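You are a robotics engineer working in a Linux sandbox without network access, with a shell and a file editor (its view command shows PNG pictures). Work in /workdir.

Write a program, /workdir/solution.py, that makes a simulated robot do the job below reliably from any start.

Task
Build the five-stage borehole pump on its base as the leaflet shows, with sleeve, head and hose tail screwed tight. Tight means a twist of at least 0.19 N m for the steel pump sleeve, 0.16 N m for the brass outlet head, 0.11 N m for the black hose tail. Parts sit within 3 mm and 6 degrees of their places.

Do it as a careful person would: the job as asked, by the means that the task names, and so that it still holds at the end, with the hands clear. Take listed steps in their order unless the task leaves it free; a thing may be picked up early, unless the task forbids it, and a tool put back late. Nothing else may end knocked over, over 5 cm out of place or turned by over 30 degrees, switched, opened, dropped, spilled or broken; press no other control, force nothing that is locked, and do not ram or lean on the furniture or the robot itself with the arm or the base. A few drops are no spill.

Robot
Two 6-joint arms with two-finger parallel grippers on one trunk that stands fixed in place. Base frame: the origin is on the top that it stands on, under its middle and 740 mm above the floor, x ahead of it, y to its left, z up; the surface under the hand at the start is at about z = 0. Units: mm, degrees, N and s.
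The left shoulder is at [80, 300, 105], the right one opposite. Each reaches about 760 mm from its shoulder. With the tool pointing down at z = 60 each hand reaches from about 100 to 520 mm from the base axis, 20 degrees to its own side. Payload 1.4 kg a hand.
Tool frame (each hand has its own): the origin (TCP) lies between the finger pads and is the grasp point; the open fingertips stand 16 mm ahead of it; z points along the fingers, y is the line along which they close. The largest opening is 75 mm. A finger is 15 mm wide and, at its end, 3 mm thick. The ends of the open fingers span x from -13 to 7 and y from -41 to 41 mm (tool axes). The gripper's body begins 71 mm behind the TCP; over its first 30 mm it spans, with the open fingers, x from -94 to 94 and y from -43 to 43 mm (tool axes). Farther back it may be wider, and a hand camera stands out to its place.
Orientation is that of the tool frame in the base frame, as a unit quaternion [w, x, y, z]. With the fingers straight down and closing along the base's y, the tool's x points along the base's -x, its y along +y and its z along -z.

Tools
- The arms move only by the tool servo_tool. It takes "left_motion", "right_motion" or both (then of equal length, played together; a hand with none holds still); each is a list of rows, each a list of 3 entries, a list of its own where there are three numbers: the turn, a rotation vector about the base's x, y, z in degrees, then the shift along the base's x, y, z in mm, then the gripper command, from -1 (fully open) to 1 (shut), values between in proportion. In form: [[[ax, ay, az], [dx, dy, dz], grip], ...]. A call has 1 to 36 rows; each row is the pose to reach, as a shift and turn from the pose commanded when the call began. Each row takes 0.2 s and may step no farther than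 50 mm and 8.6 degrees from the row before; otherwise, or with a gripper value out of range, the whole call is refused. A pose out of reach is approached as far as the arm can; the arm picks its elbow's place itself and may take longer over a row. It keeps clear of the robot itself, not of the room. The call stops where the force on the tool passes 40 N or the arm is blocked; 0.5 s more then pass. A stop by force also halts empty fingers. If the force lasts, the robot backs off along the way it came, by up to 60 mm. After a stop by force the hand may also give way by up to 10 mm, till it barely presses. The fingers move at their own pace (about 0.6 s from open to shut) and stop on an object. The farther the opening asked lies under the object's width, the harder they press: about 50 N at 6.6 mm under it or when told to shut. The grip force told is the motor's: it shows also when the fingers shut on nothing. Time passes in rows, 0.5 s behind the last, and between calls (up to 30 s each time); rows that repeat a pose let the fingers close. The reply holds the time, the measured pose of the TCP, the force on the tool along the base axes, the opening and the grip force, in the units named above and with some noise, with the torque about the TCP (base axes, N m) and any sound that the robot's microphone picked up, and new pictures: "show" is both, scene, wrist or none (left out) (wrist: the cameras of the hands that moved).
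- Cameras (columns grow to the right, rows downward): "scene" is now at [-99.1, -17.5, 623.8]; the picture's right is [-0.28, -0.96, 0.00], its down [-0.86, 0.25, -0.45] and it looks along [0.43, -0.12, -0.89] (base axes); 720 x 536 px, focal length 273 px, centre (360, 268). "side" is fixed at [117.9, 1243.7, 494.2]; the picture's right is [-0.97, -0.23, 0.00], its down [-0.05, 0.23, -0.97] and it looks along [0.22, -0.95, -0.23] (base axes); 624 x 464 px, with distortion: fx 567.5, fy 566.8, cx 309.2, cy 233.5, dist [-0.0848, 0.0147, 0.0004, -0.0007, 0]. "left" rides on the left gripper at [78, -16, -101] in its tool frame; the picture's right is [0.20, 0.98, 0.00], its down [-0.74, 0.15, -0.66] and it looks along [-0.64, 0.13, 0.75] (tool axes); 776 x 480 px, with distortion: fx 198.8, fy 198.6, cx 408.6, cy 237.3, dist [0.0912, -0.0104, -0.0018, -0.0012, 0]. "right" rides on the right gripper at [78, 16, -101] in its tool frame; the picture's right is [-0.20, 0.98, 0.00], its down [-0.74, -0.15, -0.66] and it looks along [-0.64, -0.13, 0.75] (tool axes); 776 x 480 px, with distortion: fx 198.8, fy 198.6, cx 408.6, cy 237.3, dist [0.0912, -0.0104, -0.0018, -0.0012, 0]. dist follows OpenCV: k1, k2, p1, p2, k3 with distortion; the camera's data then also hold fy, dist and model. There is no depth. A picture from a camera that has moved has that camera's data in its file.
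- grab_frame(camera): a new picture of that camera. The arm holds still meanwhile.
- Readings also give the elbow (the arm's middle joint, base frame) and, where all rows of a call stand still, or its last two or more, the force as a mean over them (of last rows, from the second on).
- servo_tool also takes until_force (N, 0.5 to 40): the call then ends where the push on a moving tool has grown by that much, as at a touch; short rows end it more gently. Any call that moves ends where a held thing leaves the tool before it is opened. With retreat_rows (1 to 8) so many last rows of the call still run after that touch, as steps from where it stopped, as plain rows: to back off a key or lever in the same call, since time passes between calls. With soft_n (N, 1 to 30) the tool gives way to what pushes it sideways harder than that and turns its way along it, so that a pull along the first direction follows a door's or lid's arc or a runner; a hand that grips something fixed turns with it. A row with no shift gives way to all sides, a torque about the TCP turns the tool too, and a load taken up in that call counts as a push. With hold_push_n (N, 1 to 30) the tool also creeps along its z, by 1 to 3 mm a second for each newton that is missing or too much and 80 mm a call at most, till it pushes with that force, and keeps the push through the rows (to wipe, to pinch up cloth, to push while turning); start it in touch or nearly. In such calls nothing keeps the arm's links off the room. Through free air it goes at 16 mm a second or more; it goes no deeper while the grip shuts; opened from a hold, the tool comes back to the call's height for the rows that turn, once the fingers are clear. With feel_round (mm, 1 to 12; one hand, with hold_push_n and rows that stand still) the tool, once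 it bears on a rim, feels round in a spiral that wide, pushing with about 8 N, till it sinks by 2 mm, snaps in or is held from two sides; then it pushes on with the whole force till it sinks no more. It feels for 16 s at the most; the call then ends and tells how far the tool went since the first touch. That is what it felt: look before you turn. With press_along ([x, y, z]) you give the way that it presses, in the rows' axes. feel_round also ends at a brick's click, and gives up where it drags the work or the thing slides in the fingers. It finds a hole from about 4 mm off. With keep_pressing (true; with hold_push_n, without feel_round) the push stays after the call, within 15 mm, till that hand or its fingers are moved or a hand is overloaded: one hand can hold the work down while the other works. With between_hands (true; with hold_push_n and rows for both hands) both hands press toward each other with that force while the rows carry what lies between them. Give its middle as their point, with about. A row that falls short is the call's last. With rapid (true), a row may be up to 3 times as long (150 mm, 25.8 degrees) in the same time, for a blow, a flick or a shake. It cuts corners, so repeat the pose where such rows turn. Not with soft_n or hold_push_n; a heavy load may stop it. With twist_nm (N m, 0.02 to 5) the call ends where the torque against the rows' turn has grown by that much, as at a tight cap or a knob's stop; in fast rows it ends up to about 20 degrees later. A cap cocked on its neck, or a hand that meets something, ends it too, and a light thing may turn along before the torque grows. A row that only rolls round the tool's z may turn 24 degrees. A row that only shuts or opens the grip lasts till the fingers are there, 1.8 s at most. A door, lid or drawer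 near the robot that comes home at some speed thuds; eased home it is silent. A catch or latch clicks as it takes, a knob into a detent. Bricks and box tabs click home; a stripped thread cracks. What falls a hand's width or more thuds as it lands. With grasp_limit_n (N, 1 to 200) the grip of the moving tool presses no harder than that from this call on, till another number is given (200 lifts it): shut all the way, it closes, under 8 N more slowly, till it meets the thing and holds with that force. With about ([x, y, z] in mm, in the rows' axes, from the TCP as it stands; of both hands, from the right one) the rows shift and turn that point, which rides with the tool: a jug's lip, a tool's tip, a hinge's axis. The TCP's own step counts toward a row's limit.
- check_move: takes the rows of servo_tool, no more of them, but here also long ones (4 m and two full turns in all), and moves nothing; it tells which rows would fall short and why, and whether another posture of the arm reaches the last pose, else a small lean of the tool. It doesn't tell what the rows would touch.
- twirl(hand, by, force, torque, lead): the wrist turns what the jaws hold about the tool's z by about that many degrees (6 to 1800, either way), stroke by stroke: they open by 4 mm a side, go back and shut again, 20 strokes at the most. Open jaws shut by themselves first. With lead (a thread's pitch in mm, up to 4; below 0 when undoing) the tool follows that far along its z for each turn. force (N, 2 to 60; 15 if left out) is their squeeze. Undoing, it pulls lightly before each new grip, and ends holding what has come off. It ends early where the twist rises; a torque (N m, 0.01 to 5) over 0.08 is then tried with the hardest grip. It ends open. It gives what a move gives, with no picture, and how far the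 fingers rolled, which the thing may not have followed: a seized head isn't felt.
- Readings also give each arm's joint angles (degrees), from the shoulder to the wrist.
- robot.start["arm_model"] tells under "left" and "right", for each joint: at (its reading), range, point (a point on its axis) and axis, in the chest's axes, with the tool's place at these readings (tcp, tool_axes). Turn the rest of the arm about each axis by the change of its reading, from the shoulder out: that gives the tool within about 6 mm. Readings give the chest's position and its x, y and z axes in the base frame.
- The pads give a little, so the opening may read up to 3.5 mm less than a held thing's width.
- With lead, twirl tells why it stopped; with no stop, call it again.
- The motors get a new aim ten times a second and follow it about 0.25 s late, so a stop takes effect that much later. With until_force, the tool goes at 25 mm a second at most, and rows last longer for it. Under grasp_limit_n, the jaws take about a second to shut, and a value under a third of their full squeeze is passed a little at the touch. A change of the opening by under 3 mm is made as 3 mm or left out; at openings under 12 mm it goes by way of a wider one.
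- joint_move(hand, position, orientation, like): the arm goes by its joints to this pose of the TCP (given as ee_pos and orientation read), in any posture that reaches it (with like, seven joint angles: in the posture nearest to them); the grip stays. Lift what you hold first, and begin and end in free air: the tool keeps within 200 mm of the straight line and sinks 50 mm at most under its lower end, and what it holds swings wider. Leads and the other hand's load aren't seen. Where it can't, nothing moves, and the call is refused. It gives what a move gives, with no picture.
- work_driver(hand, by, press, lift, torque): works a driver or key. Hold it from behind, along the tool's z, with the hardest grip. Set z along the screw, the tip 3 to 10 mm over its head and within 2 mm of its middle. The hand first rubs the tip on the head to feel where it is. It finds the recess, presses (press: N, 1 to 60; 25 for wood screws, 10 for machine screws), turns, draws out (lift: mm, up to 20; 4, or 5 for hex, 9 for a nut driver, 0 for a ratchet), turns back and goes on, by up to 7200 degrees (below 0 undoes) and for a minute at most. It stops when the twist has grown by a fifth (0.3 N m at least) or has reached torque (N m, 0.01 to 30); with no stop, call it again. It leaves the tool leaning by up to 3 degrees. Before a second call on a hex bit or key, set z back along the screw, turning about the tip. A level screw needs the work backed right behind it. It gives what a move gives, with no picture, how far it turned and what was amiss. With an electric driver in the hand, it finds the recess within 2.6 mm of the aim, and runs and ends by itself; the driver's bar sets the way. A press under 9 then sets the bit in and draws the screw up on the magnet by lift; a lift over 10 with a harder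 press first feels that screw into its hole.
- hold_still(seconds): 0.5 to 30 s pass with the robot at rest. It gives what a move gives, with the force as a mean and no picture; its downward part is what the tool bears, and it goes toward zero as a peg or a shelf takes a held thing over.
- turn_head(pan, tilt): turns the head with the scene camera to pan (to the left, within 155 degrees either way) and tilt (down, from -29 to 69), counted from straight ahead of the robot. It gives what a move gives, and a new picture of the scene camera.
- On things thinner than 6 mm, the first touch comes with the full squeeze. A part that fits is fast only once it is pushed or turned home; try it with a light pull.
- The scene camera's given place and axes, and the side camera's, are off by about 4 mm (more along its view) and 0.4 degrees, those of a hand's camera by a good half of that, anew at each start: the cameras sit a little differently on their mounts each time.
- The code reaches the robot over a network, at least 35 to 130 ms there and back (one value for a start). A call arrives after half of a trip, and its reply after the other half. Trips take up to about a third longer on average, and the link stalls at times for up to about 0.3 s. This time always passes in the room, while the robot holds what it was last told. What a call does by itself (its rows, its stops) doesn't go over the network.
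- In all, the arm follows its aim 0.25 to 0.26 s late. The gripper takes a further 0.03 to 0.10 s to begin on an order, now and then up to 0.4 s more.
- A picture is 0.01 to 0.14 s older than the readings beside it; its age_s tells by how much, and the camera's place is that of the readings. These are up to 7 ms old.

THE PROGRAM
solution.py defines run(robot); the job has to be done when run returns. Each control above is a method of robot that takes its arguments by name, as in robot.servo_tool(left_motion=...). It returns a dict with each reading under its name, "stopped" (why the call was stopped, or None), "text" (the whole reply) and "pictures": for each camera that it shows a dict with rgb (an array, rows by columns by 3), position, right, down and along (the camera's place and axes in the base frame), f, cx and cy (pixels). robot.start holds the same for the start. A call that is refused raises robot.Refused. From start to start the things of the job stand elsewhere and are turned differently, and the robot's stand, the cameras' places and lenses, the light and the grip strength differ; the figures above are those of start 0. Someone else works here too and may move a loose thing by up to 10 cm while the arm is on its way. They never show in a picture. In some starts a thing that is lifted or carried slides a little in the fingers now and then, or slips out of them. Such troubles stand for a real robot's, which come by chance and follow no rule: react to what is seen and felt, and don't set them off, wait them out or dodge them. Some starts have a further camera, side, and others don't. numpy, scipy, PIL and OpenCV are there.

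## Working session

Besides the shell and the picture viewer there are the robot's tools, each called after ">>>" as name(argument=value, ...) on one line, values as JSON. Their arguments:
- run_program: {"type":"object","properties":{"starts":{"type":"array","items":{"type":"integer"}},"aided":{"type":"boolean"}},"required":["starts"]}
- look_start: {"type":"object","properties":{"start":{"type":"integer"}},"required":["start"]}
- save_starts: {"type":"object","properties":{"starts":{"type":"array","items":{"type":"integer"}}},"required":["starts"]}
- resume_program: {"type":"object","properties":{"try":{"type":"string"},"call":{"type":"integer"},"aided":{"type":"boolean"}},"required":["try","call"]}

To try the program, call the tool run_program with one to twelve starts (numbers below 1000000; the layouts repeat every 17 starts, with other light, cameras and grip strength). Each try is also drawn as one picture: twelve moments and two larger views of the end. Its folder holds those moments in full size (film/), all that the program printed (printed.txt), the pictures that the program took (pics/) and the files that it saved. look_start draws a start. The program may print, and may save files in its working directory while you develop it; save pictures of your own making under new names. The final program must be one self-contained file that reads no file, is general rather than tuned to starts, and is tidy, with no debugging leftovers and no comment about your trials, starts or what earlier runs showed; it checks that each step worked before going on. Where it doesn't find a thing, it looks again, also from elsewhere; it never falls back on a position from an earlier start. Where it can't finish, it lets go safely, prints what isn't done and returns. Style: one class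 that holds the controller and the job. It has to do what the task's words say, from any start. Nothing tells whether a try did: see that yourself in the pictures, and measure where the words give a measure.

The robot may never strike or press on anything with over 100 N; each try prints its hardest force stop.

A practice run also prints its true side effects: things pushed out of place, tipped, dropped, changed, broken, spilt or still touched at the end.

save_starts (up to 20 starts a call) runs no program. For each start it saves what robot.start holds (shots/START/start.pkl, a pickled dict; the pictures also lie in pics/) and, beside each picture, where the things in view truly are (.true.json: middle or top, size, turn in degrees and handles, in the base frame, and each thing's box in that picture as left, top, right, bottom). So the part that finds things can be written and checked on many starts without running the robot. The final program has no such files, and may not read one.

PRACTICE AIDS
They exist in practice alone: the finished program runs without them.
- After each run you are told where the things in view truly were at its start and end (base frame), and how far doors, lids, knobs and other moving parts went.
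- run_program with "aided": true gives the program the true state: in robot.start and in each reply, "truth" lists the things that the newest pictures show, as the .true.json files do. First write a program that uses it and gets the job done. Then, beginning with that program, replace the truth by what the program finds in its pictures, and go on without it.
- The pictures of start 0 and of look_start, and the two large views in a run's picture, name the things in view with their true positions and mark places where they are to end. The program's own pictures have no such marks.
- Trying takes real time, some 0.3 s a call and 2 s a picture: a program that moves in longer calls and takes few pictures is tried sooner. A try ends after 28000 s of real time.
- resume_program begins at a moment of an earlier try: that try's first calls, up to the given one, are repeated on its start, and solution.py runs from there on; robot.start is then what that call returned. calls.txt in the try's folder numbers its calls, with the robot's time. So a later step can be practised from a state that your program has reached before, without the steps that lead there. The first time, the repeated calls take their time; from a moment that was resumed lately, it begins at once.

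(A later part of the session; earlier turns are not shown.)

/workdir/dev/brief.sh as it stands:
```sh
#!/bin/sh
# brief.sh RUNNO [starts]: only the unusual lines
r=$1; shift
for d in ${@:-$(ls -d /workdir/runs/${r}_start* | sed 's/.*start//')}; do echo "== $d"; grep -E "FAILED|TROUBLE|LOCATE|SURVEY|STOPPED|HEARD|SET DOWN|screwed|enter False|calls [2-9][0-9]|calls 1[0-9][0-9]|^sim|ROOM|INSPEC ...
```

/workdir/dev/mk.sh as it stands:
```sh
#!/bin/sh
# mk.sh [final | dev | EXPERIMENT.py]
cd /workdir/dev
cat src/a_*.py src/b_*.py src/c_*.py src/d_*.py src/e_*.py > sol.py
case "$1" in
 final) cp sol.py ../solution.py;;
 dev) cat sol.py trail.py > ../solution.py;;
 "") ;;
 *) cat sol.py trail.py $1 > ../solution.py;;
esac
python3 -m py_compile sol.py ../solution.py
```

```bash
cd /workdir/dev; ./mk.sh dev; ./brief.sh 037 2>&1 | head -80; grep -E "DROP|LIES|TROUBLE|Not done|built" ../runs/037_start*/out.txt | head -120
```

```text
== 204
   HEARD 42 thud
[43 112s] TROUBLE a part slipped out of the fingers
[47 120s]  MAKE ROOM for strainer [724. 351.  15.] t0 b0 s1.41 by None
[48 120s]  MAKE ROOM for strainer [724. 351.  15.] t0 b0 s1.41 by None
[51 157s]  HAND SURVEY left 16
[54 177s]   LOCATE strainer [548. 165.  32.] t85 b-96 s0.64 TRUE [720.0, 343.0, 15.0] y-162.0 t0
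[54 177s] PICK FAILED 74.7 
[58 194s]  HAND SURVEY left 16
[61 214s]   LOCATE strainer [719. 339.  12.] t2 b-130 s0.43 TRUE [720.0, 343.0, 15.0] y-162.0 t0
   HEARD 262 thud
[263 704s] TROUBLE a part slipped out of the fingers
[267 713s] ===== 6 diffuser DOUBT 
[269 717s]   INSPECT None None TRUE diff [371.0, -20.0] [91.0, 110.0] y-13.0 t0
[273 748s]   LOCATE diffuser [ 492. -166.    9.] t179 b-67 s0.65 TRUE [491.0, -168.0, 10.0] y142.0 t180
[273 748s] PICK FAILED 75.0 
[277 773s]   LOCATE diffuser [ 386. -134.    8.] t0 b164 s0.74 TRUE [384.0, -138.0, 10.0] y-103.0 t0
   HEARD 317 thud, thud
[318 874s] TROUBLE a part slipped out of the fingers
[322 884s] ===== 7 impeller DOUBT 
[326 891s]   INSPECT None None TRUE impe [370.0, -20.0] [110.0, 129.0] y-150.0 t0
[331 923s]   LOCATE impeller [381. 113.   7.] t1 b174 s0.81 TRUE [376.0, 111.0, 9.0] y-81.0 t0
[364 1000s]   LOCATE diffuser [ 242. -206.    6.] t1 b120 s0.74 TRUE [241.0, -212.0, 10.0] y-24.0 t0
[398 1087s]   LOCATE impeller [471. 292.   6.] t1 b-85 s0.83 TRUE [466.0, 289.0, 9.0] y-113.0 t0
[428 1163s]   LOCATE diffuser [ 492. -166.    9.] t179 b-92 s0.60 TRUE [491.0, -168.0, 10.0] y142.0 t180
[439 1203s]  SET DOWN diffuser [ 420. -240.   27.] t90 b94 s2.00
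[443 1223s]   LOCATE diffuser [ 432. -238.   29.] t90 b95 s0.63 TRUE [432.0, -240.0, 27.0] y5.0 t90
[456 1254s]  SET DOWN diffuser [ 390. -450.   10.] t0 b0 s2.00
[460 1269s]   LOCATE diffuser [ 399. -454.   11.] t2 b71 s0.76 TRUE [404.0, -454.0, 10.0] y-126.0 t0
sim 2318 real 5336 cpu 762
== 205
[200 506s] TROUBLE a part slipped out of the fingers
[206 535s]   LOCATE impeller [370.  99.   8.] t1 b141 s0.80 TRUE [370.0, 104.0, 9.0] y154.0 t0
[263 677s]   LOCATE impeller [ 311. -102.    8.] t1 b-121 s0.83 TRUE [312.0, -99.0, 9.0] y77.0 t0
[333 853s]   LOCATE impeller [485. 390.   9.] t1 b-129 s0.87 TRUE [484.0, 394.0, 9.0] y130.0 t0
[346 889s]  SET DOWN impeller [220.   0.   9.] t0 b0 s2.00
[350 910s]   LOCATE impeller [217.  -1.  11.] t1 b-100 s0.84 TRUE [215.0, 0.0, 9.0] y78.0 t0
   HEARD 390 thud
[391 1007s] TROUBLE a part slipped out of the fingers
[395 1017s] ===== 10 diffuser DOUBT 
[399 1024s]   INSPECT None None TRUE diff [371.0, -20.0] [129.0, 148.0] y89.0 t0
[404 1055s]   LOCATE diffuser [ 379. -116.    8.] t180 b-13 s0.72 TRUE [381.0, -115.0, 10.0] y-143.0 t180
[404 1055s] PICK FAILED 74.7 
[408 1081s]   LOCATE diffuser [ 379. -116.    8.] t180 b-27 s0.67 TRUE [381.0, -115.0, 10.0] y-143.0 t180
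[419 1134s]  SET DOWN diffuser [220.   0.  10.] t180 b-33 s2.00
[423 1164s]   LOCATE diffuser [222.   1.   9.] t179 b114 s0.64 TRUE [223.0, 6.0, 10.0] y104.0 t180
[434 1194s]  SET DOWN diffuser [470. 230.  27.] t90 b75 s2.00
[438 1212s]   LOCATE diffuser [477. 265.   9.] t179 b143 s0.69 TRUE [476.0, 269.0, 10.0] y77.0 t180
[438 1212s] PICK FAILED 74.5 
[442 1233s]   LOCATE diffuser [477. 266.   9.] t179 b150 s0.58 TRUE [476.0, 269.0, 10.0] y77.0 t180
[453 1283s]  SET DOWN diffuser [220.   0.  10.] t180 b18 s2.00
[457 1310s]   LOCATE diffuser [219.  -2.   9.] t179 b142 s0.67 None
[468 1363s]  SET DOWN diffuser [450. 260.  10.] t180 b74 s2.00
[472 1385s]   LOCATE diffuser [450. 258.   9.] t179 b144 s0.59 TRUE [449.0, 262.0, 10.0] y-140.0 t180
[483 1436s]  SET DOWN diffuser [220.   0.  10.] t180 b18 s2.00
[487 1469s]   LOCATE diffuser [220.  -4.   9.] t179 b127 s0.67 None
[500 1498s]  SET DOWN diffuser [470. 230.  27.] t90 b75 s2.00
[504 1519s]   LOCATE diffuser [480. 223.  26.] t90 b75 s0.75 TRUE [479.0, 230.0, 27.0] y165.0 t90
[520 1556s]  SET DOWN diffuser [220.   0.  10.] t0 b0 s2.00
[524 1576s]   LOCATE diffuser [224.  -7.  10.] t1 b-145 s0.71 TRUE [223.0, -5.0, 10.0] y-5.0 t0
   HEARD 563 thud
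[564 1671s] TROUBLE a part slipped out of the fingers
[570 1691s]   LOCATE spider [373. 133.   4.] t0 b-88 s0.92 TRUE [372.0, 137.0, 6.0] y-179.0 t0
[604 1764s] TROUBLE a part slipped out of the fingers
[610 1779s]   LOCATE sleeve [356. 362.  30.] t90 b35 s0.71 TRUE [357.0, 365.0, 30.0] y125.0 t90
[971 2467s]   enter True calls 21 rim 218.0 r [  0.1  -0.1 211.8] tilt [0.2 0.1] F [2.6 0.9 2.8] o 23.6
sim 2700 real 8777 cpu 2811
== 206
   HEARD 217 thud
[218 536s] TROUBLE a part slipped out of the fingers
[224 561s]   LOCATE impeller [519. 231.   6.] t0 b-133 s0.81 TRUE [512.0, 233.0, 9.0] y-148.0 t0
[295 730s]   LOCATE impeller [251. 162.  16.] t1 b-82 s0.80 TRUE [239.0, 161.0, 9.0] y-136.0 t0
[354 880s]   LOCATE impeller [177. 233.  19.] t2 b-75 s0.79 TRUE [165.0, 228.0, 9.0] y-177.0 t0
   HEARD 399 thud, thud
[400 981s] TROUBLE a part slipped out of the fingers
[404 991s] ===== 10 diffuser DOUBT 
[408 998s]   INSPECT None None 
[413 1033s] TRAVEL FAILED _travel
[413 1033s] PICK FAILED 74.8 
[418 1060s]   LOCATE diffuser [ 139. -251.   16.] t180 b-176 s0.60 None
../runs/037_start204/out.txt:[42 112s v18 f17]  DROP strainer [588. 280. 227.]
../runs/037_start204/out.txt:[43 112s v18 f17] TROUBLE a part slipped out of the fingers
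../runs/037_start204/out.txt:[47 120s v19 f17]   LIES [([720.0, 343.0, 15.0], 0)] ['strainer [724. 351.  15.] t0 b0 s1.41']
../runs/037_start204/out.txt:[262 703s v96 f139]  DROP diffuser [381. -58. 246.]
../runs/037_start204/out.txt:[263 704s v96 f139] TROUBLE a part slipped out of the fingers
../runs/037_start204/out.txt:[271 728s v98 f147]   LIES [([241.0, -212.0, 10.0], 0), ([384.0, -138.0, 10.0], 0), ([371.0, -20.0, 82.0], 0), ([371.0, -20.0, 101.0], 0), ([491.0, -168.0, 10.0], 180)] ['diffuser [ 243. -212.   10.] t0 b0 s1.72', 'diffuser [ 387. -136.   10.] t0 b0 s1.63', 'diffuser [ 499. -168.   10.] t0 b0 s1.52']
../runs/037_start204/out.txt:[317 873s v115 f183]  DROP impeller [360.  -2. 272.]
../runs/037_start204/out.txt:[318 874s v115 f183] TROUBLE a part slipped out of the fingers
../runs/037_start204/out.txt:[329 907s v118 f195]   LIES [([370.0, -20.0, 81.0], 0), ([370.0, -20.0, 100.0], 0), ([466.0, 289.0, 9.0], 0), ([376.0, 111.0, 9.0], 0), ([370.0, -20.0, 119.0], 0)] ['impeller [372. 113.   9.] t0 b0 s1.91', 'impeller [464. 290.   9.] t0 b0 s1.70']
../runs/037_start204/out.txt:The pump is built.
../runs/037_start205/out.txt:[199 505s v73 f110]  DROP impeller [304. -82. 169.]
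../runs/037_start205/out.txt:[200 506s v73 f110] TROUBLE a part slipped out of the fingers
../runs/037_start205/out.txt:[204 513s v74 f110]   LIES [([370.0, 104.0, 9.0], 0), ([312.0, -99.0, 9.0], 0), ([484.0, 394.0, 9.0], 0)] ['impeller [ 306. -100.    9.] t0 b0 s1.65', 'impeller [363.  97.   9.] t0 b0 s1.47', 'impeller [472. 379.   9.] t0 b0 s1.13']
../runs/037_start205/out.txt:[390 1006s v140 f225]  DROP diffuser [362. -52. 262.]
../runs/037_start205/out.txt:[391 1007s v140 f225] TROUBLE a part slipped out of the fingers
../runs/037_start205/out.txt:[402 1041s v143 f232]   LIES [([381.0, -115.0, 10.0], 180)] ['diffuser [ 380. -118.   10.] t0 b0 s1.44']
../runs/037_start205/out.txt:[563 1670s v186 f307]  DROP spider [382. 119. 138.]
../runs/037_start205/out.txt:[564 1671s v186 f307] TROUBLE a part slipped out of the fingers
../runs/037_start205/out.txt:[568 1678s v187 f307]   LIES [([372.0, 137.0, 6.0], 0)] ['spider [374. 134.   6.] t0 b0 s1.59']
../runs/037_start205/out.txt:[604 1764s v201 f331] TROUBLE a part slipped out of the fingers
../runs/037_start205/out.txt:The pump is built.
../runs/037_start206/out.txt:[217 536s v85 f144]  DROP impeller [485. 196. 178.]
../runs/037_start206/out.txt:[218 536s v85 f144] TROUBLE a part slipped out of the fingers
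../runs/037_start206/out.txt:[222 543s v86 f144]   LIES [([370.0, -20.0, 100.0], 0), ([239.0, 161.0, 9.0], 0), ([512.0, 233.0, 9.0], 0), ([165.0, 228.0, 9.0], 0), ([370.0, -20.0, 81.0], 0)] ['impeller [244. 159.   9.] t0 b0 s1.76', 'impeller [171. 226.   9.] t0 b0 s1.74', 'impeller [516. 228.   9.] t0 b0 s1.42']
../runs/037_start206/out.txt:[399 980s v149 f253]  DROP diffuser [366. -26. 220.]
../runs/037_start206/out.txt:[400 981s v149 f253] TROUBLE a part slipped out of the fingers
../runs/037_start206/out.txt:[411 1015s v152 f263]   LIES [] ['diffuser [ 135. -248.   10.] t0 b0 s1.72']
../runs/037_start206/out.txt:[533 1371s v193 f332]  DROP sleeve [414.  90. 312.]
../runs/037_start206/out.txt:[534 1372s v193 f332] TROUBLE a part slipped out of the fingers
../runs/037_start206/out.txt:[538 1379s v194 f332]   LIES [([520.0, 41.0, 30.0], 90)] ['sleeve [529.  37.  30.] t90 b20 s1.24']
../runs/037_start206/out.txt:The pump is built.
../runs/037_start207/out.txt:[72 180s v28 f31]  DROP impeller [421.  14. 225.]
../runs/037_start207/out.txt:[73 180s v28 f31] TROUBLE a part slipped out of the fingers
../runs/037_start207/out.txt:[84 216s v31 f51]   LIES [([180.0, 3.0, 9.0], 0), ([274.0, 155.0, 9.0], 0), ([515.0, 158.0, 9.0], 0), ([523.0, 239.0, 9.0], 0), ([457.0, 21.0, 9.0], 0)] ['impeller [184.  -6.   9.] t0 b0 s2.01', 'impeller [273. 145.   9.] t0 b0 s1.97', 'impeller [519. 227.   9.] t0 b0 s1.77', 'impeller [511. 146.   9.] t0 b0 s1.67', 'impeller [457.  12.   9.] t0 b0 s1.67']
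../runs/037_start207/out.txt:[196 489s v71 f117]  DROP diffuser [359. -20. 252.]
../runs/037_start207/out.txt:[197 490s v71 f117] TROUBLE a part slipped out of the fingers
../runs/037_start207/out.txt:[208 522s v74 f128]   LIES [([480.0, -197.0, 10.0], 0), ([370.0, -19.0, 82.0], 0), ([136.0, -196.0, 10.0], 180), ([482.0, -464.0, 10.0], 0), ([510.0, -314.0, 10.0], 0)] ['diffuser [ 516. -323.   10.] t0 b0 s1.64', 'diffuser [ 142. -206.   10.] t0 b0 s1.64', 'diffuser [ 490. -476.   10.] t0 b0 s1.61', 'diffuser [ 486. -206.   10.] t0 b0 s1.57']
../runs/037_start207/out.txt:[346 858s v124 f220] TROUBLE a part slipped out of the fingers
../runs/037_start207/out.txt:[448 1126s v163 f293] TROUBLE a part slipped out of the fingers
../runs/037_start207/out.txt:[551 1462s v193 f342] TROUBLE a part slipped out of the fingers
../runs/037_start207/out.txt:[734 1848s v221 f386]  DROP head [406. -39. 303.]
../runs/037_start207/out.txt:[735 1849s v221 f386] TROUBLE a part slipped out of the fingers
../runs/037_start207/out.txt:[747 1874s v224 f392]   LIES [([529.0, -37.0, 24.0], 126)] []
../runs/037_start207/out.txt:The pump is built.
../runs/037_start208/out.txt:[349 852s v133 f227]  DROP impeller [409. -33. 220.]
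../runs/037_start208/out.txt:[350 852s v133 f227] TROUBLE a part slipped out of the fingers
../runs/037_start208/out.txt:[360 883s v136 f237]   LIES [([370.0, -120.0, 138.0], 0), ([370.0, -120.0, 119.0], 0), ([401.0, -30.0, 12.0], 145)] []
../runs/037_start208/out.txt:[495 1344s v177 f318]  DROP diffuser [ 281. -184.  152.]
../runs/037_start208/out.txt:[496 1345s v177 f318] TROUBLE a part slipped out of the fingers
../runs/037_start208/out.txt:[506 1373s v180 f328]   LIES [([266.0, -186.0, 10.0], 0), ([371.0, -120.0, 139.0], 0), ([370.0, -120.0, 82.0], 0), ([371.0, -120.0, 101.0], 0), ([371.0, -120.0, 120.0], 0)] ['diffuser [ 260. -182.   10.] t0 b0 s1.67']
../runs/037_start208/out.txt:[882 2101s v247 f443]  DROP valve [ 344. -271.  212.]
../runs/037_start208/out.txt:[883 2102s v247 f443] TROUBLE a part slipped out of the fingers
../runs/037_start208/out.txt:[887 2107s v248 f443]   LIES [([302.0, -236.0, 13.0], 0)] ['valve [ 295. -232.   13.] t0 b0 s1.64']
../runs/037_start208/out.txt:The pump is built.
../runs/037_start209/out.txt:[195 444s v73 f102]  DROP diffuser [416. -98. 230.]
../runs/037_start209/out.txt:[196 445s v73 f102] TROUBLE a part slipped out of the fingers
../runs/037_start209/out.txt:[207 475s v76 f113]   LIES [([253.0, -229.0, 10.0], 0), ([370.0, -20.0, 82.0], 0), ([279.0, -1.0, 10.0], 0), ([358.0, -235.0, 10.0], 0), ([428.0, -115.0, 10.0], 0)] ['diffuser [ 248. -233.   10.] t0 b0 s1.61', 'diffuser [ 354. -239.   10.] t0 b0 s1.57', 'diffuser [274.  -5.  10.] t0 b0 s1.55', 'diffuser [ 422. -120.   10.] t0 b0 s1.48']
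../runs/037_start209/out.txt:[316 744s v116 f182]  DROP impeller [359.   5. 244.]
../runs/037_start209/out.txt:[317 744s v116 f182] TROUBLE a part slipped out of the fingers
../runs/037_start209/out.txt:[328 778s v119 f194]   LIES [([370.0, -20.0, 100.0], 0), ([65.0, 126.0, 9.0], 0), ([370.0, -20.0, 119.0], 0), ([347.0, 37.0, 17.0], 0), ([370.0, -20.0, 81.0], 0)] ['impeller [ 63. 121.   9.] t0 b0 s1.82']
../runs/037_start209/out.txt:[430 1117s v159 f249] TROUBLE it is nowhere to be seen
../runs/037_start209/out.txt:[483 1359s v178 f259] TROUBLE it is nowhere to be seen
../runs/037_start209/out.txt:[533 1568s v196 f269] TROUBLE it is nowhere to be seen
../runs/037_start209/out.txt:[1024 2633s v296 f418]  DROP tail [ 197. -153.  166.]
../runs/037_start209/out.txt:[1025 2633s v296 f418] TROUBLE a part slipped out of the fingers
../runs/037_start209/out.txt:[1029 2642s v297 f418]   LIES [([156.0, -159.0, 23.0], 0)] ['tail [ 152. -164.   23.] t0 b0 s1.48']
../runs/037_start209/out.txt:The pump is built.
../runs/037_start210/out.txt:[44 111s v19 f18]  DROP strainer [413.  -2. 252.]
../runs/037_start210/out.txt:[45 112s v19 f18] TROUBLE a part slipped out of the fingers
../runs/037_start210/out.txt:[53 138s v21 f31]   LIES [([493.0, 57.0, 15.0], 180)] ['strainer [497.  63.  15.] t0 b0 s1.62']
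../runs/037_start210/out.txt:[163 410s v57 f109]  DROP impeller [371. -84. 258.]
../runs/037_start210/out.txt:[164 411s v57 f109] TROUBLE a part slipped out of the fingers
../runs/037_start210/out.txt:[172 434s v59 f118]   LIES [] ['impeller [317. 336.   9.] t0 b0 s1.84', 'impeller [387. 277.   9.] t0 b0 s1.78', 'impeller [419. 183.   9.] t0 b0 s1.77', 'impeller [517.  34.   9.] t0 b0 s1.21']
../runs/037_start210/out.txt:[347 876s v120 f234]  DROP diffuser [ 324. -129.  208.]
../runs/037_start210/out.txt:[348 876s v120 f234] TROUBLE a part slipped out of the fingers
../runs/037_start210/out.txt:[359 908s v123 f242]   LIES [] ['diffuser [ 186. -169.   10.] t0 b0 s1.73', 'diffuser [ 123. -187.   10.] t0 b0 s1.66']
../runs/037_start210/out.txt:The pump is built.
../runs/037_start211/out.txt:[80 203s v33 f61]  DROP impeller [363.  51. 189.]
../runs/037_start211/out.txt:[81 204s v33 f61] TROUBLE a part slipped out of the fingers
../runs/037_start211/out.txt:[92 239s v36 f81]   LIES [([417.0, 142.0, 12.0], 145), ([164.0, 181.0, 9.0], 0), ([365.0, 60.0, 9.0], 0), ([459.0, 177.0, 9.0], 0), ([370.0, 361.0, 9.0], 0)] ['impeller [167. 180.   9.] t0 b0 s1.92', 'impeller [370.  59.   9.] t0 b0 s1.89', 'impeller [375. 362.   9.] t0 b0 s1.67', 'impeller [466. 177.   9.] t0 b0 s1.62']
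../runs/037_start211/out.txt:[329 839s v130 f282]  DROP diffuser [279. -67. 154.]
../runs/037_start211/out.txt:[330 840s v130 f282] TROUBLE a part slipped out of the fingers
../runs/037_start211/out.txt:[340 873s v133 f298]   LIES [([259.0, -86.0, 10.0], 0), ([371.0, -20.0, 101.0], 0), ([333.0, -249.0, 10.0], 0), ([207.0, -229.0, 10.0], 0), ([369.0, -21.0, 82.0], 0)] ['diffuser [ 339. -252.   10.] t0 b0 s1.73', 'diffuser [ 213. -234.   10.] t0 b0 s1.70', 'diffuser [266. -87.  10.] t0 b0 s1.69']
../runs/037_start211/out.txt:[608 1642s v227 f506]  DROP spider [352.  44. 244.]
../runs/037_start211/out.txt:[609 1643s v227 f506] TROUBLE a part slipped out of the fingers
../runs/037_start211/out.txt:[620 1670s v230 f514]   LIES [([331.0, 73.0, 6.0], 180)] ['spider [344.  74.   6.] t0 b0 s1.65']
../runs/037_start211/out.txt:The pump is built.
../runs/037_start212/out.txt:[76 208s v31 f60]  DROP impeller [370. -91. 174.]
../runs/037_start212/out.txt:[77 209s v31 f60] TROUBLE a part slipped out of the fingers
../runs/037_start212/out.txt:[88 245s v34 f80]   LIES [] ['impeller [ 250. -113.    9.] t0 b0 s1.93', 'impeller [ 346. -131.    9.] t0 b0 s1.89', 'impeller [291. 280.   9.] t0 b0 s1.79', 'impeller [333. 213.   9.] t0 b0 s1.73', 'impeller [573. 314.   9.] t0 b0 s1.54']
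../runs/037_start212/out.txt:[272 775s v100 f242]  DROP diffuser [ 438. -143.  207.]
../runs/037_start212/out.txt:[273 776s v100 f242] TROUBLE a part slipped out of the fingers
../runs/037_start212/out.txt:[277 783s v101 f242]   LIES [([242.0, 132.0, 10.0], 0), ([368.0, -111.0, 10.0], 180), ([370.0, -20.0, 82.0], 0), ([237.0, -341.0, 10.0], 0)] ['diffuser [ 238. -343.   10.] t0 b0 s1.72', 'diffuser [245. 133.  10.] t0 b0 s1.61']
../runs/037_start212/out.txt:[588 1666s v213 f480]  DROP sleeve [374. -23. 306.]
../runs/037_start212/out.txt:[589 1666s v213 f480] TROUBLE a part slipped out of the fingers
../runs/037_start212/out.txt:[600 1704s v216 f502]   LIES [([158.0, -362.0, 30.0], 90)] ['sleeve [ 160. -366.   30.] t90 b130 s1.06']
../runs/037_start212/out.txt:[612 1732s v219 f509] TROUBLE the hand can't bring it over the pump
../runs/037_start212/out.txt:[714 1970s v269 f606] TROUBLE it doesn't find its way in
../runs/037_start212/out.txt:[1030 2699s v321 f697] TROUBLE a part slipped out of the fingers
../runs/037_start212/out.txt:The pump is built.
../runs/037_start213/out.txt:[76 198s v31 f38]  DROP impeller [371.   0. 269.]
../runs/037_start213/out.txt:[77 199s v31 f38] TROUBLE a part slipped out of the fingers
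../runs/037_start213/out.txt:[88 233s v34 f58]   LIES [([477.0, -48.0, 9.0], 0), ([274.0, 169.0, 9.0], 0), ([550.0, 64.0, 9.0], 0), ([310.0, 361.0, 9.0], 0), ([325.0, 275.0, 9.0], 0)] ['impeller [261. 171.   9.] t0 b0 s1.89', 'impeller [312. 276.   9.] t0 b0 s1.83', 'impeller [297. 362.   9.] t0 b0 s1.73', 'impeller [462. -40.   9.] t0 b0 s1.45', 'impeller [529.  68.   9.] t0 b0 s1.44']
../runs/037_start213/out.txt:[335 877s v119 f199]  DROP diffuser [ 374. -174.  184.]
../runs/037_start213/out.txt:[336 878s v119 f199] TROUBLE a part slipped out of the fingers
../runs/037_start213/out.txt:[340 884s v120 f199]   LIES [] ['diffuser [ 257. -159.   10.] t0 b0 s1.66', 'diffuser [ 360. -186.   10.] t0 b0 s1.56']
../runs/037_start213/out.txt:[549 1794s v174 f293] TROUBLE it can't be picked up
../runs/037_start213/out.txt:[810 2438s v231 f389]  DROP head [ 316. -121.  250.]
../runs/037_start213/out.txt:[811 2438s v231 f389] TROUBLE a part slipped out of the fingers
../runs/037_start213/out.txt:[821 2462s v234 f395]   LIES [([418.0, -86.0, 24.0], 12)] ['head [403. -77.  19.] t0 b0 s1.30']
../runs/037_start213/out.txt:The pump is built.
../runs/037_start214/out.txt:[78 193s v32 f39]  DROP impeller [339. 180. 188.]
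../runs/037_start214/out.txt:[79 194s v32 f39] TROUBLE a part slipped out of the fingers
../runs/037_start214/out.txt:[89 226s v35 f59]   LIES [([194.0, -96.0, 9.0], 0), ([346.0, 165.0, 9.0], 0), ([291.0, 71.0, 9.0], 0), ([186.0, 212.0, 9.0], 0), ([335.0, 217.0, 9.0], 0)] ['impeller [188. -90.   9.] t0 b0 s1.90', 'impeller [181. 211.   9.] t0 b0 s1.71', 'impeller [282.  73.   9.] t0 b0 s1.71', 'impeller [337. 164.   9.] t0 b0 s1.69', 'impeller [328. 217.   9.] t0 b0 s1.66']
../runs/037_start214/out.txt:[136 361s v51 f93]  DROP diffuser [505. -61. 125.]
../runs/037_start214/out.txt:[137 362s v51 f93] TROUBLE a part slipped out of the fingers
../runs/037_start214/out.txt:[141 370s v52 f93]   LIES [([375.0, -97.0, 10.0], 0), ([502.0, -71.0, 10.0], 0), ([468.0, 46.0, 10.0], 0), ([475.0, 130.0, 10.0], 0), ([308.0, -234.0, 10.0], 0)] ['diffuser [ 307. -225.   10.] t0 b0 s1.59', 'diffuser [370. -89.  10.] t0 b0 s1.53', 'diffuser [498. -64.  10.] t0 b0 s1.53', 'diffuser [461.  51.  10.] t0 b0 s1.45', 'diffuser [469. 134.  10.] t0 b0 s1.36']
../runs/037_start214/out.txt:[905 2143s v210 f408] TROUBLE its thread doesn't take
../runs/037_start214/out.txt:[1297 3048s v258 f487]  DROP valve [407.  50. 282.]
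../runs/037_start214/out.txt:[1298 3049s v258 f487] TROUBLE a part slipped out of the fingers
```

```bash
cd /workdir/dev; wc -l src/*.py; cat x22.py; cat mk.sh
```

```text
  248 src/a_geometry.py
  313 src/b_vision.py
  155 src/c_arm.py
  647 src/d_job.py
  522 src/e_job.py
 1885 total

def experiment(d):
    no=int(os.getcwd().split('start')[-1].split('_')[0])
    if not hasattr(d,'plan'):
        rng=np.random.default_rng(no)
        d.plan={k:rng.uniform(.1,.95) for k in (1+2*rng.integers(5),2+2*rng.integers(5),[0,11,12,13,14,15][no%6])};d.sabotage=0
    d.say('plan',d.plan);d.build()
_travel0=Dev.travel
def _travel(s,arm,goal):
    if arm.held and sys._getframe(1).f_code.co_name=='bring': s.sabotage=s.plan.pop(len(s.built)-2,0)
    return _travel0(s,arm,goal)
Dev.travel=_travel
def _send(s,commands,options):
    if not s.sabotage: return PumpBuilder.send(s,commands,options)
    (arm,rows),=commands;k=int(s.sabotage*(len(rows)-2));s.sabotage=0;rows=rows[:k+3]
    steps=[offset(chain(arm,j)[0],chain(arm,arm.aim)[0]) for j in rows]
    o=s.call('servo_tool',**{arm.name+'_motion':[[t[3:].tolist(),t[:3].tolist(),arm.grip if i<k else -1.] for i,t in enumerate(steps)]})
    read_arm(arm,o);arm.aim=command_for(arm,arm.joints,0) if o['stopped'] else rows[-1];arm.grip=-1.
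    s.say(' DROP',arm.held.kind,chain(arm,rows[k])[0][:3,3].round());arm.held.width=200;s.watch=arm.held.kind
    return PumpBuilder.send(s,[(arm,[arm.aim])],{})
Dev.send=_send
def _sv(s,r,arm=None):
    if arm: s.say(' HAND SURVEY',arm.name,len(s.parts))
    elif getattr(s,'watch',0):
        s.say('  LIES',[(t['centre'],t['tilt']) for t in s.robot.truth or [] if KIND.get(t['name'])==s.watch and (norm(np.array(t['centre'][:2])-s.base[:2,3])>4 or t['tilt']>3)],[_part(p) for p in s.loose(s.watch)]);s.watch=0
traced('survey',_sv)
#!/bin/sh
# mk.sh [final | dev | EXPERIMENT.py]
cd /workdir/dev
cat src/a_*.py src/b_*.py src/c_*.py src/d_*.py src/e_*.py > sol.py
case "$1" in
 final) cp sol.py ../solution.py;;
 dev) cat sol.py trail.py > ../solution.py;;
 "") ;;
 *) cat sol.py trail.py $1 > ../solution.py;;
esac
python3 -m py_compile sol.py ../solution.py
```

```bash
cd /workdir/dev; awk -F'[[ ]' '$2>=395 && $2<=560' ../runs/037_start206/out.txt | cut -c1-220 | head -120; tail -3 ../runs/037_start210/out.txt | cut -c1-200; ls ../runs/037_start210
```

```text
[399 980s v149 f253]  DROP diffuser [366. -26. 220.]
[400 981s v149 f253] TROUBLE a part slipped out of the fingers
[404 991s v149 f253] ===== 10 diffuser DOUBT 
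[408 998s v151 f263]   INSPECT None None 
[408 998s v151 f263] ===== 10 diffuser  
[411 1015s v152 f263]   LIES [] ['diffuser [ 135. -248.   10.] t0 b0 s1.72']
[411 1015s v152 f263]  pick l h48 c91 diffuser [ 135. -248.   10.] t0 b0 s1.72
[413 1033s v152 f263] TRAVEL FAILED _travel
[413 1033s v152 f263] PICK FAILED 74.8 
[416 1042s v153 f263]  pick l h48 c106 diffuser [ 135. -248.   10.] t0 b0 s1.72
[418 1060s v154 f267]   LOCATE diffuser [ 139. -251.   16.] t180 b-176 s0.60 None
[418 1060s v154 f267] PICK FAILED 74.8 
[421 1070s v155 f267]  pick r h142 c148 diffuser [ 139. -251.   10.] t180 b-176 s3.00
[423 1092s v156 f271]   LOCATE diffuser [ 131. -245.   10.] t177 b-126 s0.82 None
[439 1128s v158 f273]  SET DOWN diffuser [ 410. -400.   27.] t90 b-96 s2.00
[441 1132s v159 f273]  pick r h52 c83 diffuser [ 410. -400.   27.] t90 b-96 s1.65
[443 1147s v160 f279]   LOCATE diffuser [ 406. -396.   26.] t89 b-93 s0.72 TRUE [404.0, -394.0, 27.0] y178.0 t90
[454 1176s v161 f280]  SET DOWN diffuser [ 420. -310.   10.] t0 b0 s2.00
[456 1179s v162 f280]  pick r h42 c20 diffuser [ 426. -308.   10.] t0 b0 s1.65
[458 1190s v163 f284]   LOCATE diffuser [ 425. -308.    7.] t1 b89 s0.69 TRUE [420.0, -305.0, 10.0] y-43.0 t0
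[484 1247s v174 f303]   enter True calls 11 rim 154.7 r [ -0.4   0.3 145.9] tilt [-0.2  0. ] F [0.3 0.4 3.3] o 52.7
[488 1251s v176 f307]   inspect [-0.1 -0.1  1.1 -0.   0. ] 3.0 TRUE diff [371.0, -20.0] [148.0, 167.0] y-3.0 t0
[488 1251s v176 f307] ===== 11 spider  
[491 1263s v177 f307]  pick l h40 c21 spider [449. 235.   6.] t0 b0 s1.64
[515 1327s v188 f326]   enter True calls 10 rim 177.3 l [ -1.6   0.7 165.8] tilt [-0.2 -0. ] F [ 2.3 -0.3  1.4] o 53.0
[519 1331s v190 f330]   inspect [-0.7  0.3  0.3 -0.2 -0.3] 3.0 TRUE spid [370.0, -20.0] [167.0, 179.0] y172.0 t0
[519 1331s v190 f330] ===== 12 sleeve  
[522 1344s v191 f330]  pick l h80 c53 sleeve [467.  89.  30.] t90 b30 s1.70
[533 1371s v193 f332]  DROP sleeve [414.  90. 312.]
[534 1372s v193 f332] TROUBLE a part slipped out of the fingers
[537 1379s v193 f332] ===== 12 sleeve  
[538 1379s v194 f332]   LIES [([520.0, 41.0, 30.0], 90)] ['sleeve [529.  37.  30.] t90 b20 s1.24']
[538 1379s v194 f332]  pick l h100 c114 sleeve [529.  37.  30.] t90 b20 s1.24
[540 1390s v195 f337]   LOCATE sleeve [530.  37.  29.] t89 b20 s0.58 TRUE [520.0, 41.0, 30.0] y-69.0 t90
[559 1451s v203 f352]   enter True calls 7 rim 177.3 l [ -0.1   2.4 166.5] tilt [-0.4  0.1] F [-0.4 -0.1 -1.9] o 59.5
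[1008 2335s v246 f465]   screwed tail right 3.016666666666666
The pump is built.
sim 2343 real 5325 cpu 747
calls.txt
film
film.png
log.pkl
out.txt
pics
printed.txt
solution.py
state_0_0.00.pkl
state_119_294.60.pkl
state_147_364.90.pkl
state_168_420.30.pkl
state_170_424.10.pkl
state_208_531.40.pkl
state_235_598.60.pkl
state_266_672.80.pkl
state_300_754.00.pkl
state_32_85.60.pkl
state_330_830.70.pkl
state_352_886.10.pkl
state_356_893.30.pkl
state_397_1009.60.pkl
state_464_1199.70.pkl
state_49_121.30.pkl
state_51_125.30.pkl
state_527_1403.70.pkl
state_558_1480.50.pkl
state_590_1555.90.pkl
state_703_1776.90.pkl
state_732_1819.30.pkl
state_845_2040.70.pkl
state_85_196.90.pkl
state_876_2083.30.pkl
state_905_2130.30.pkl
```

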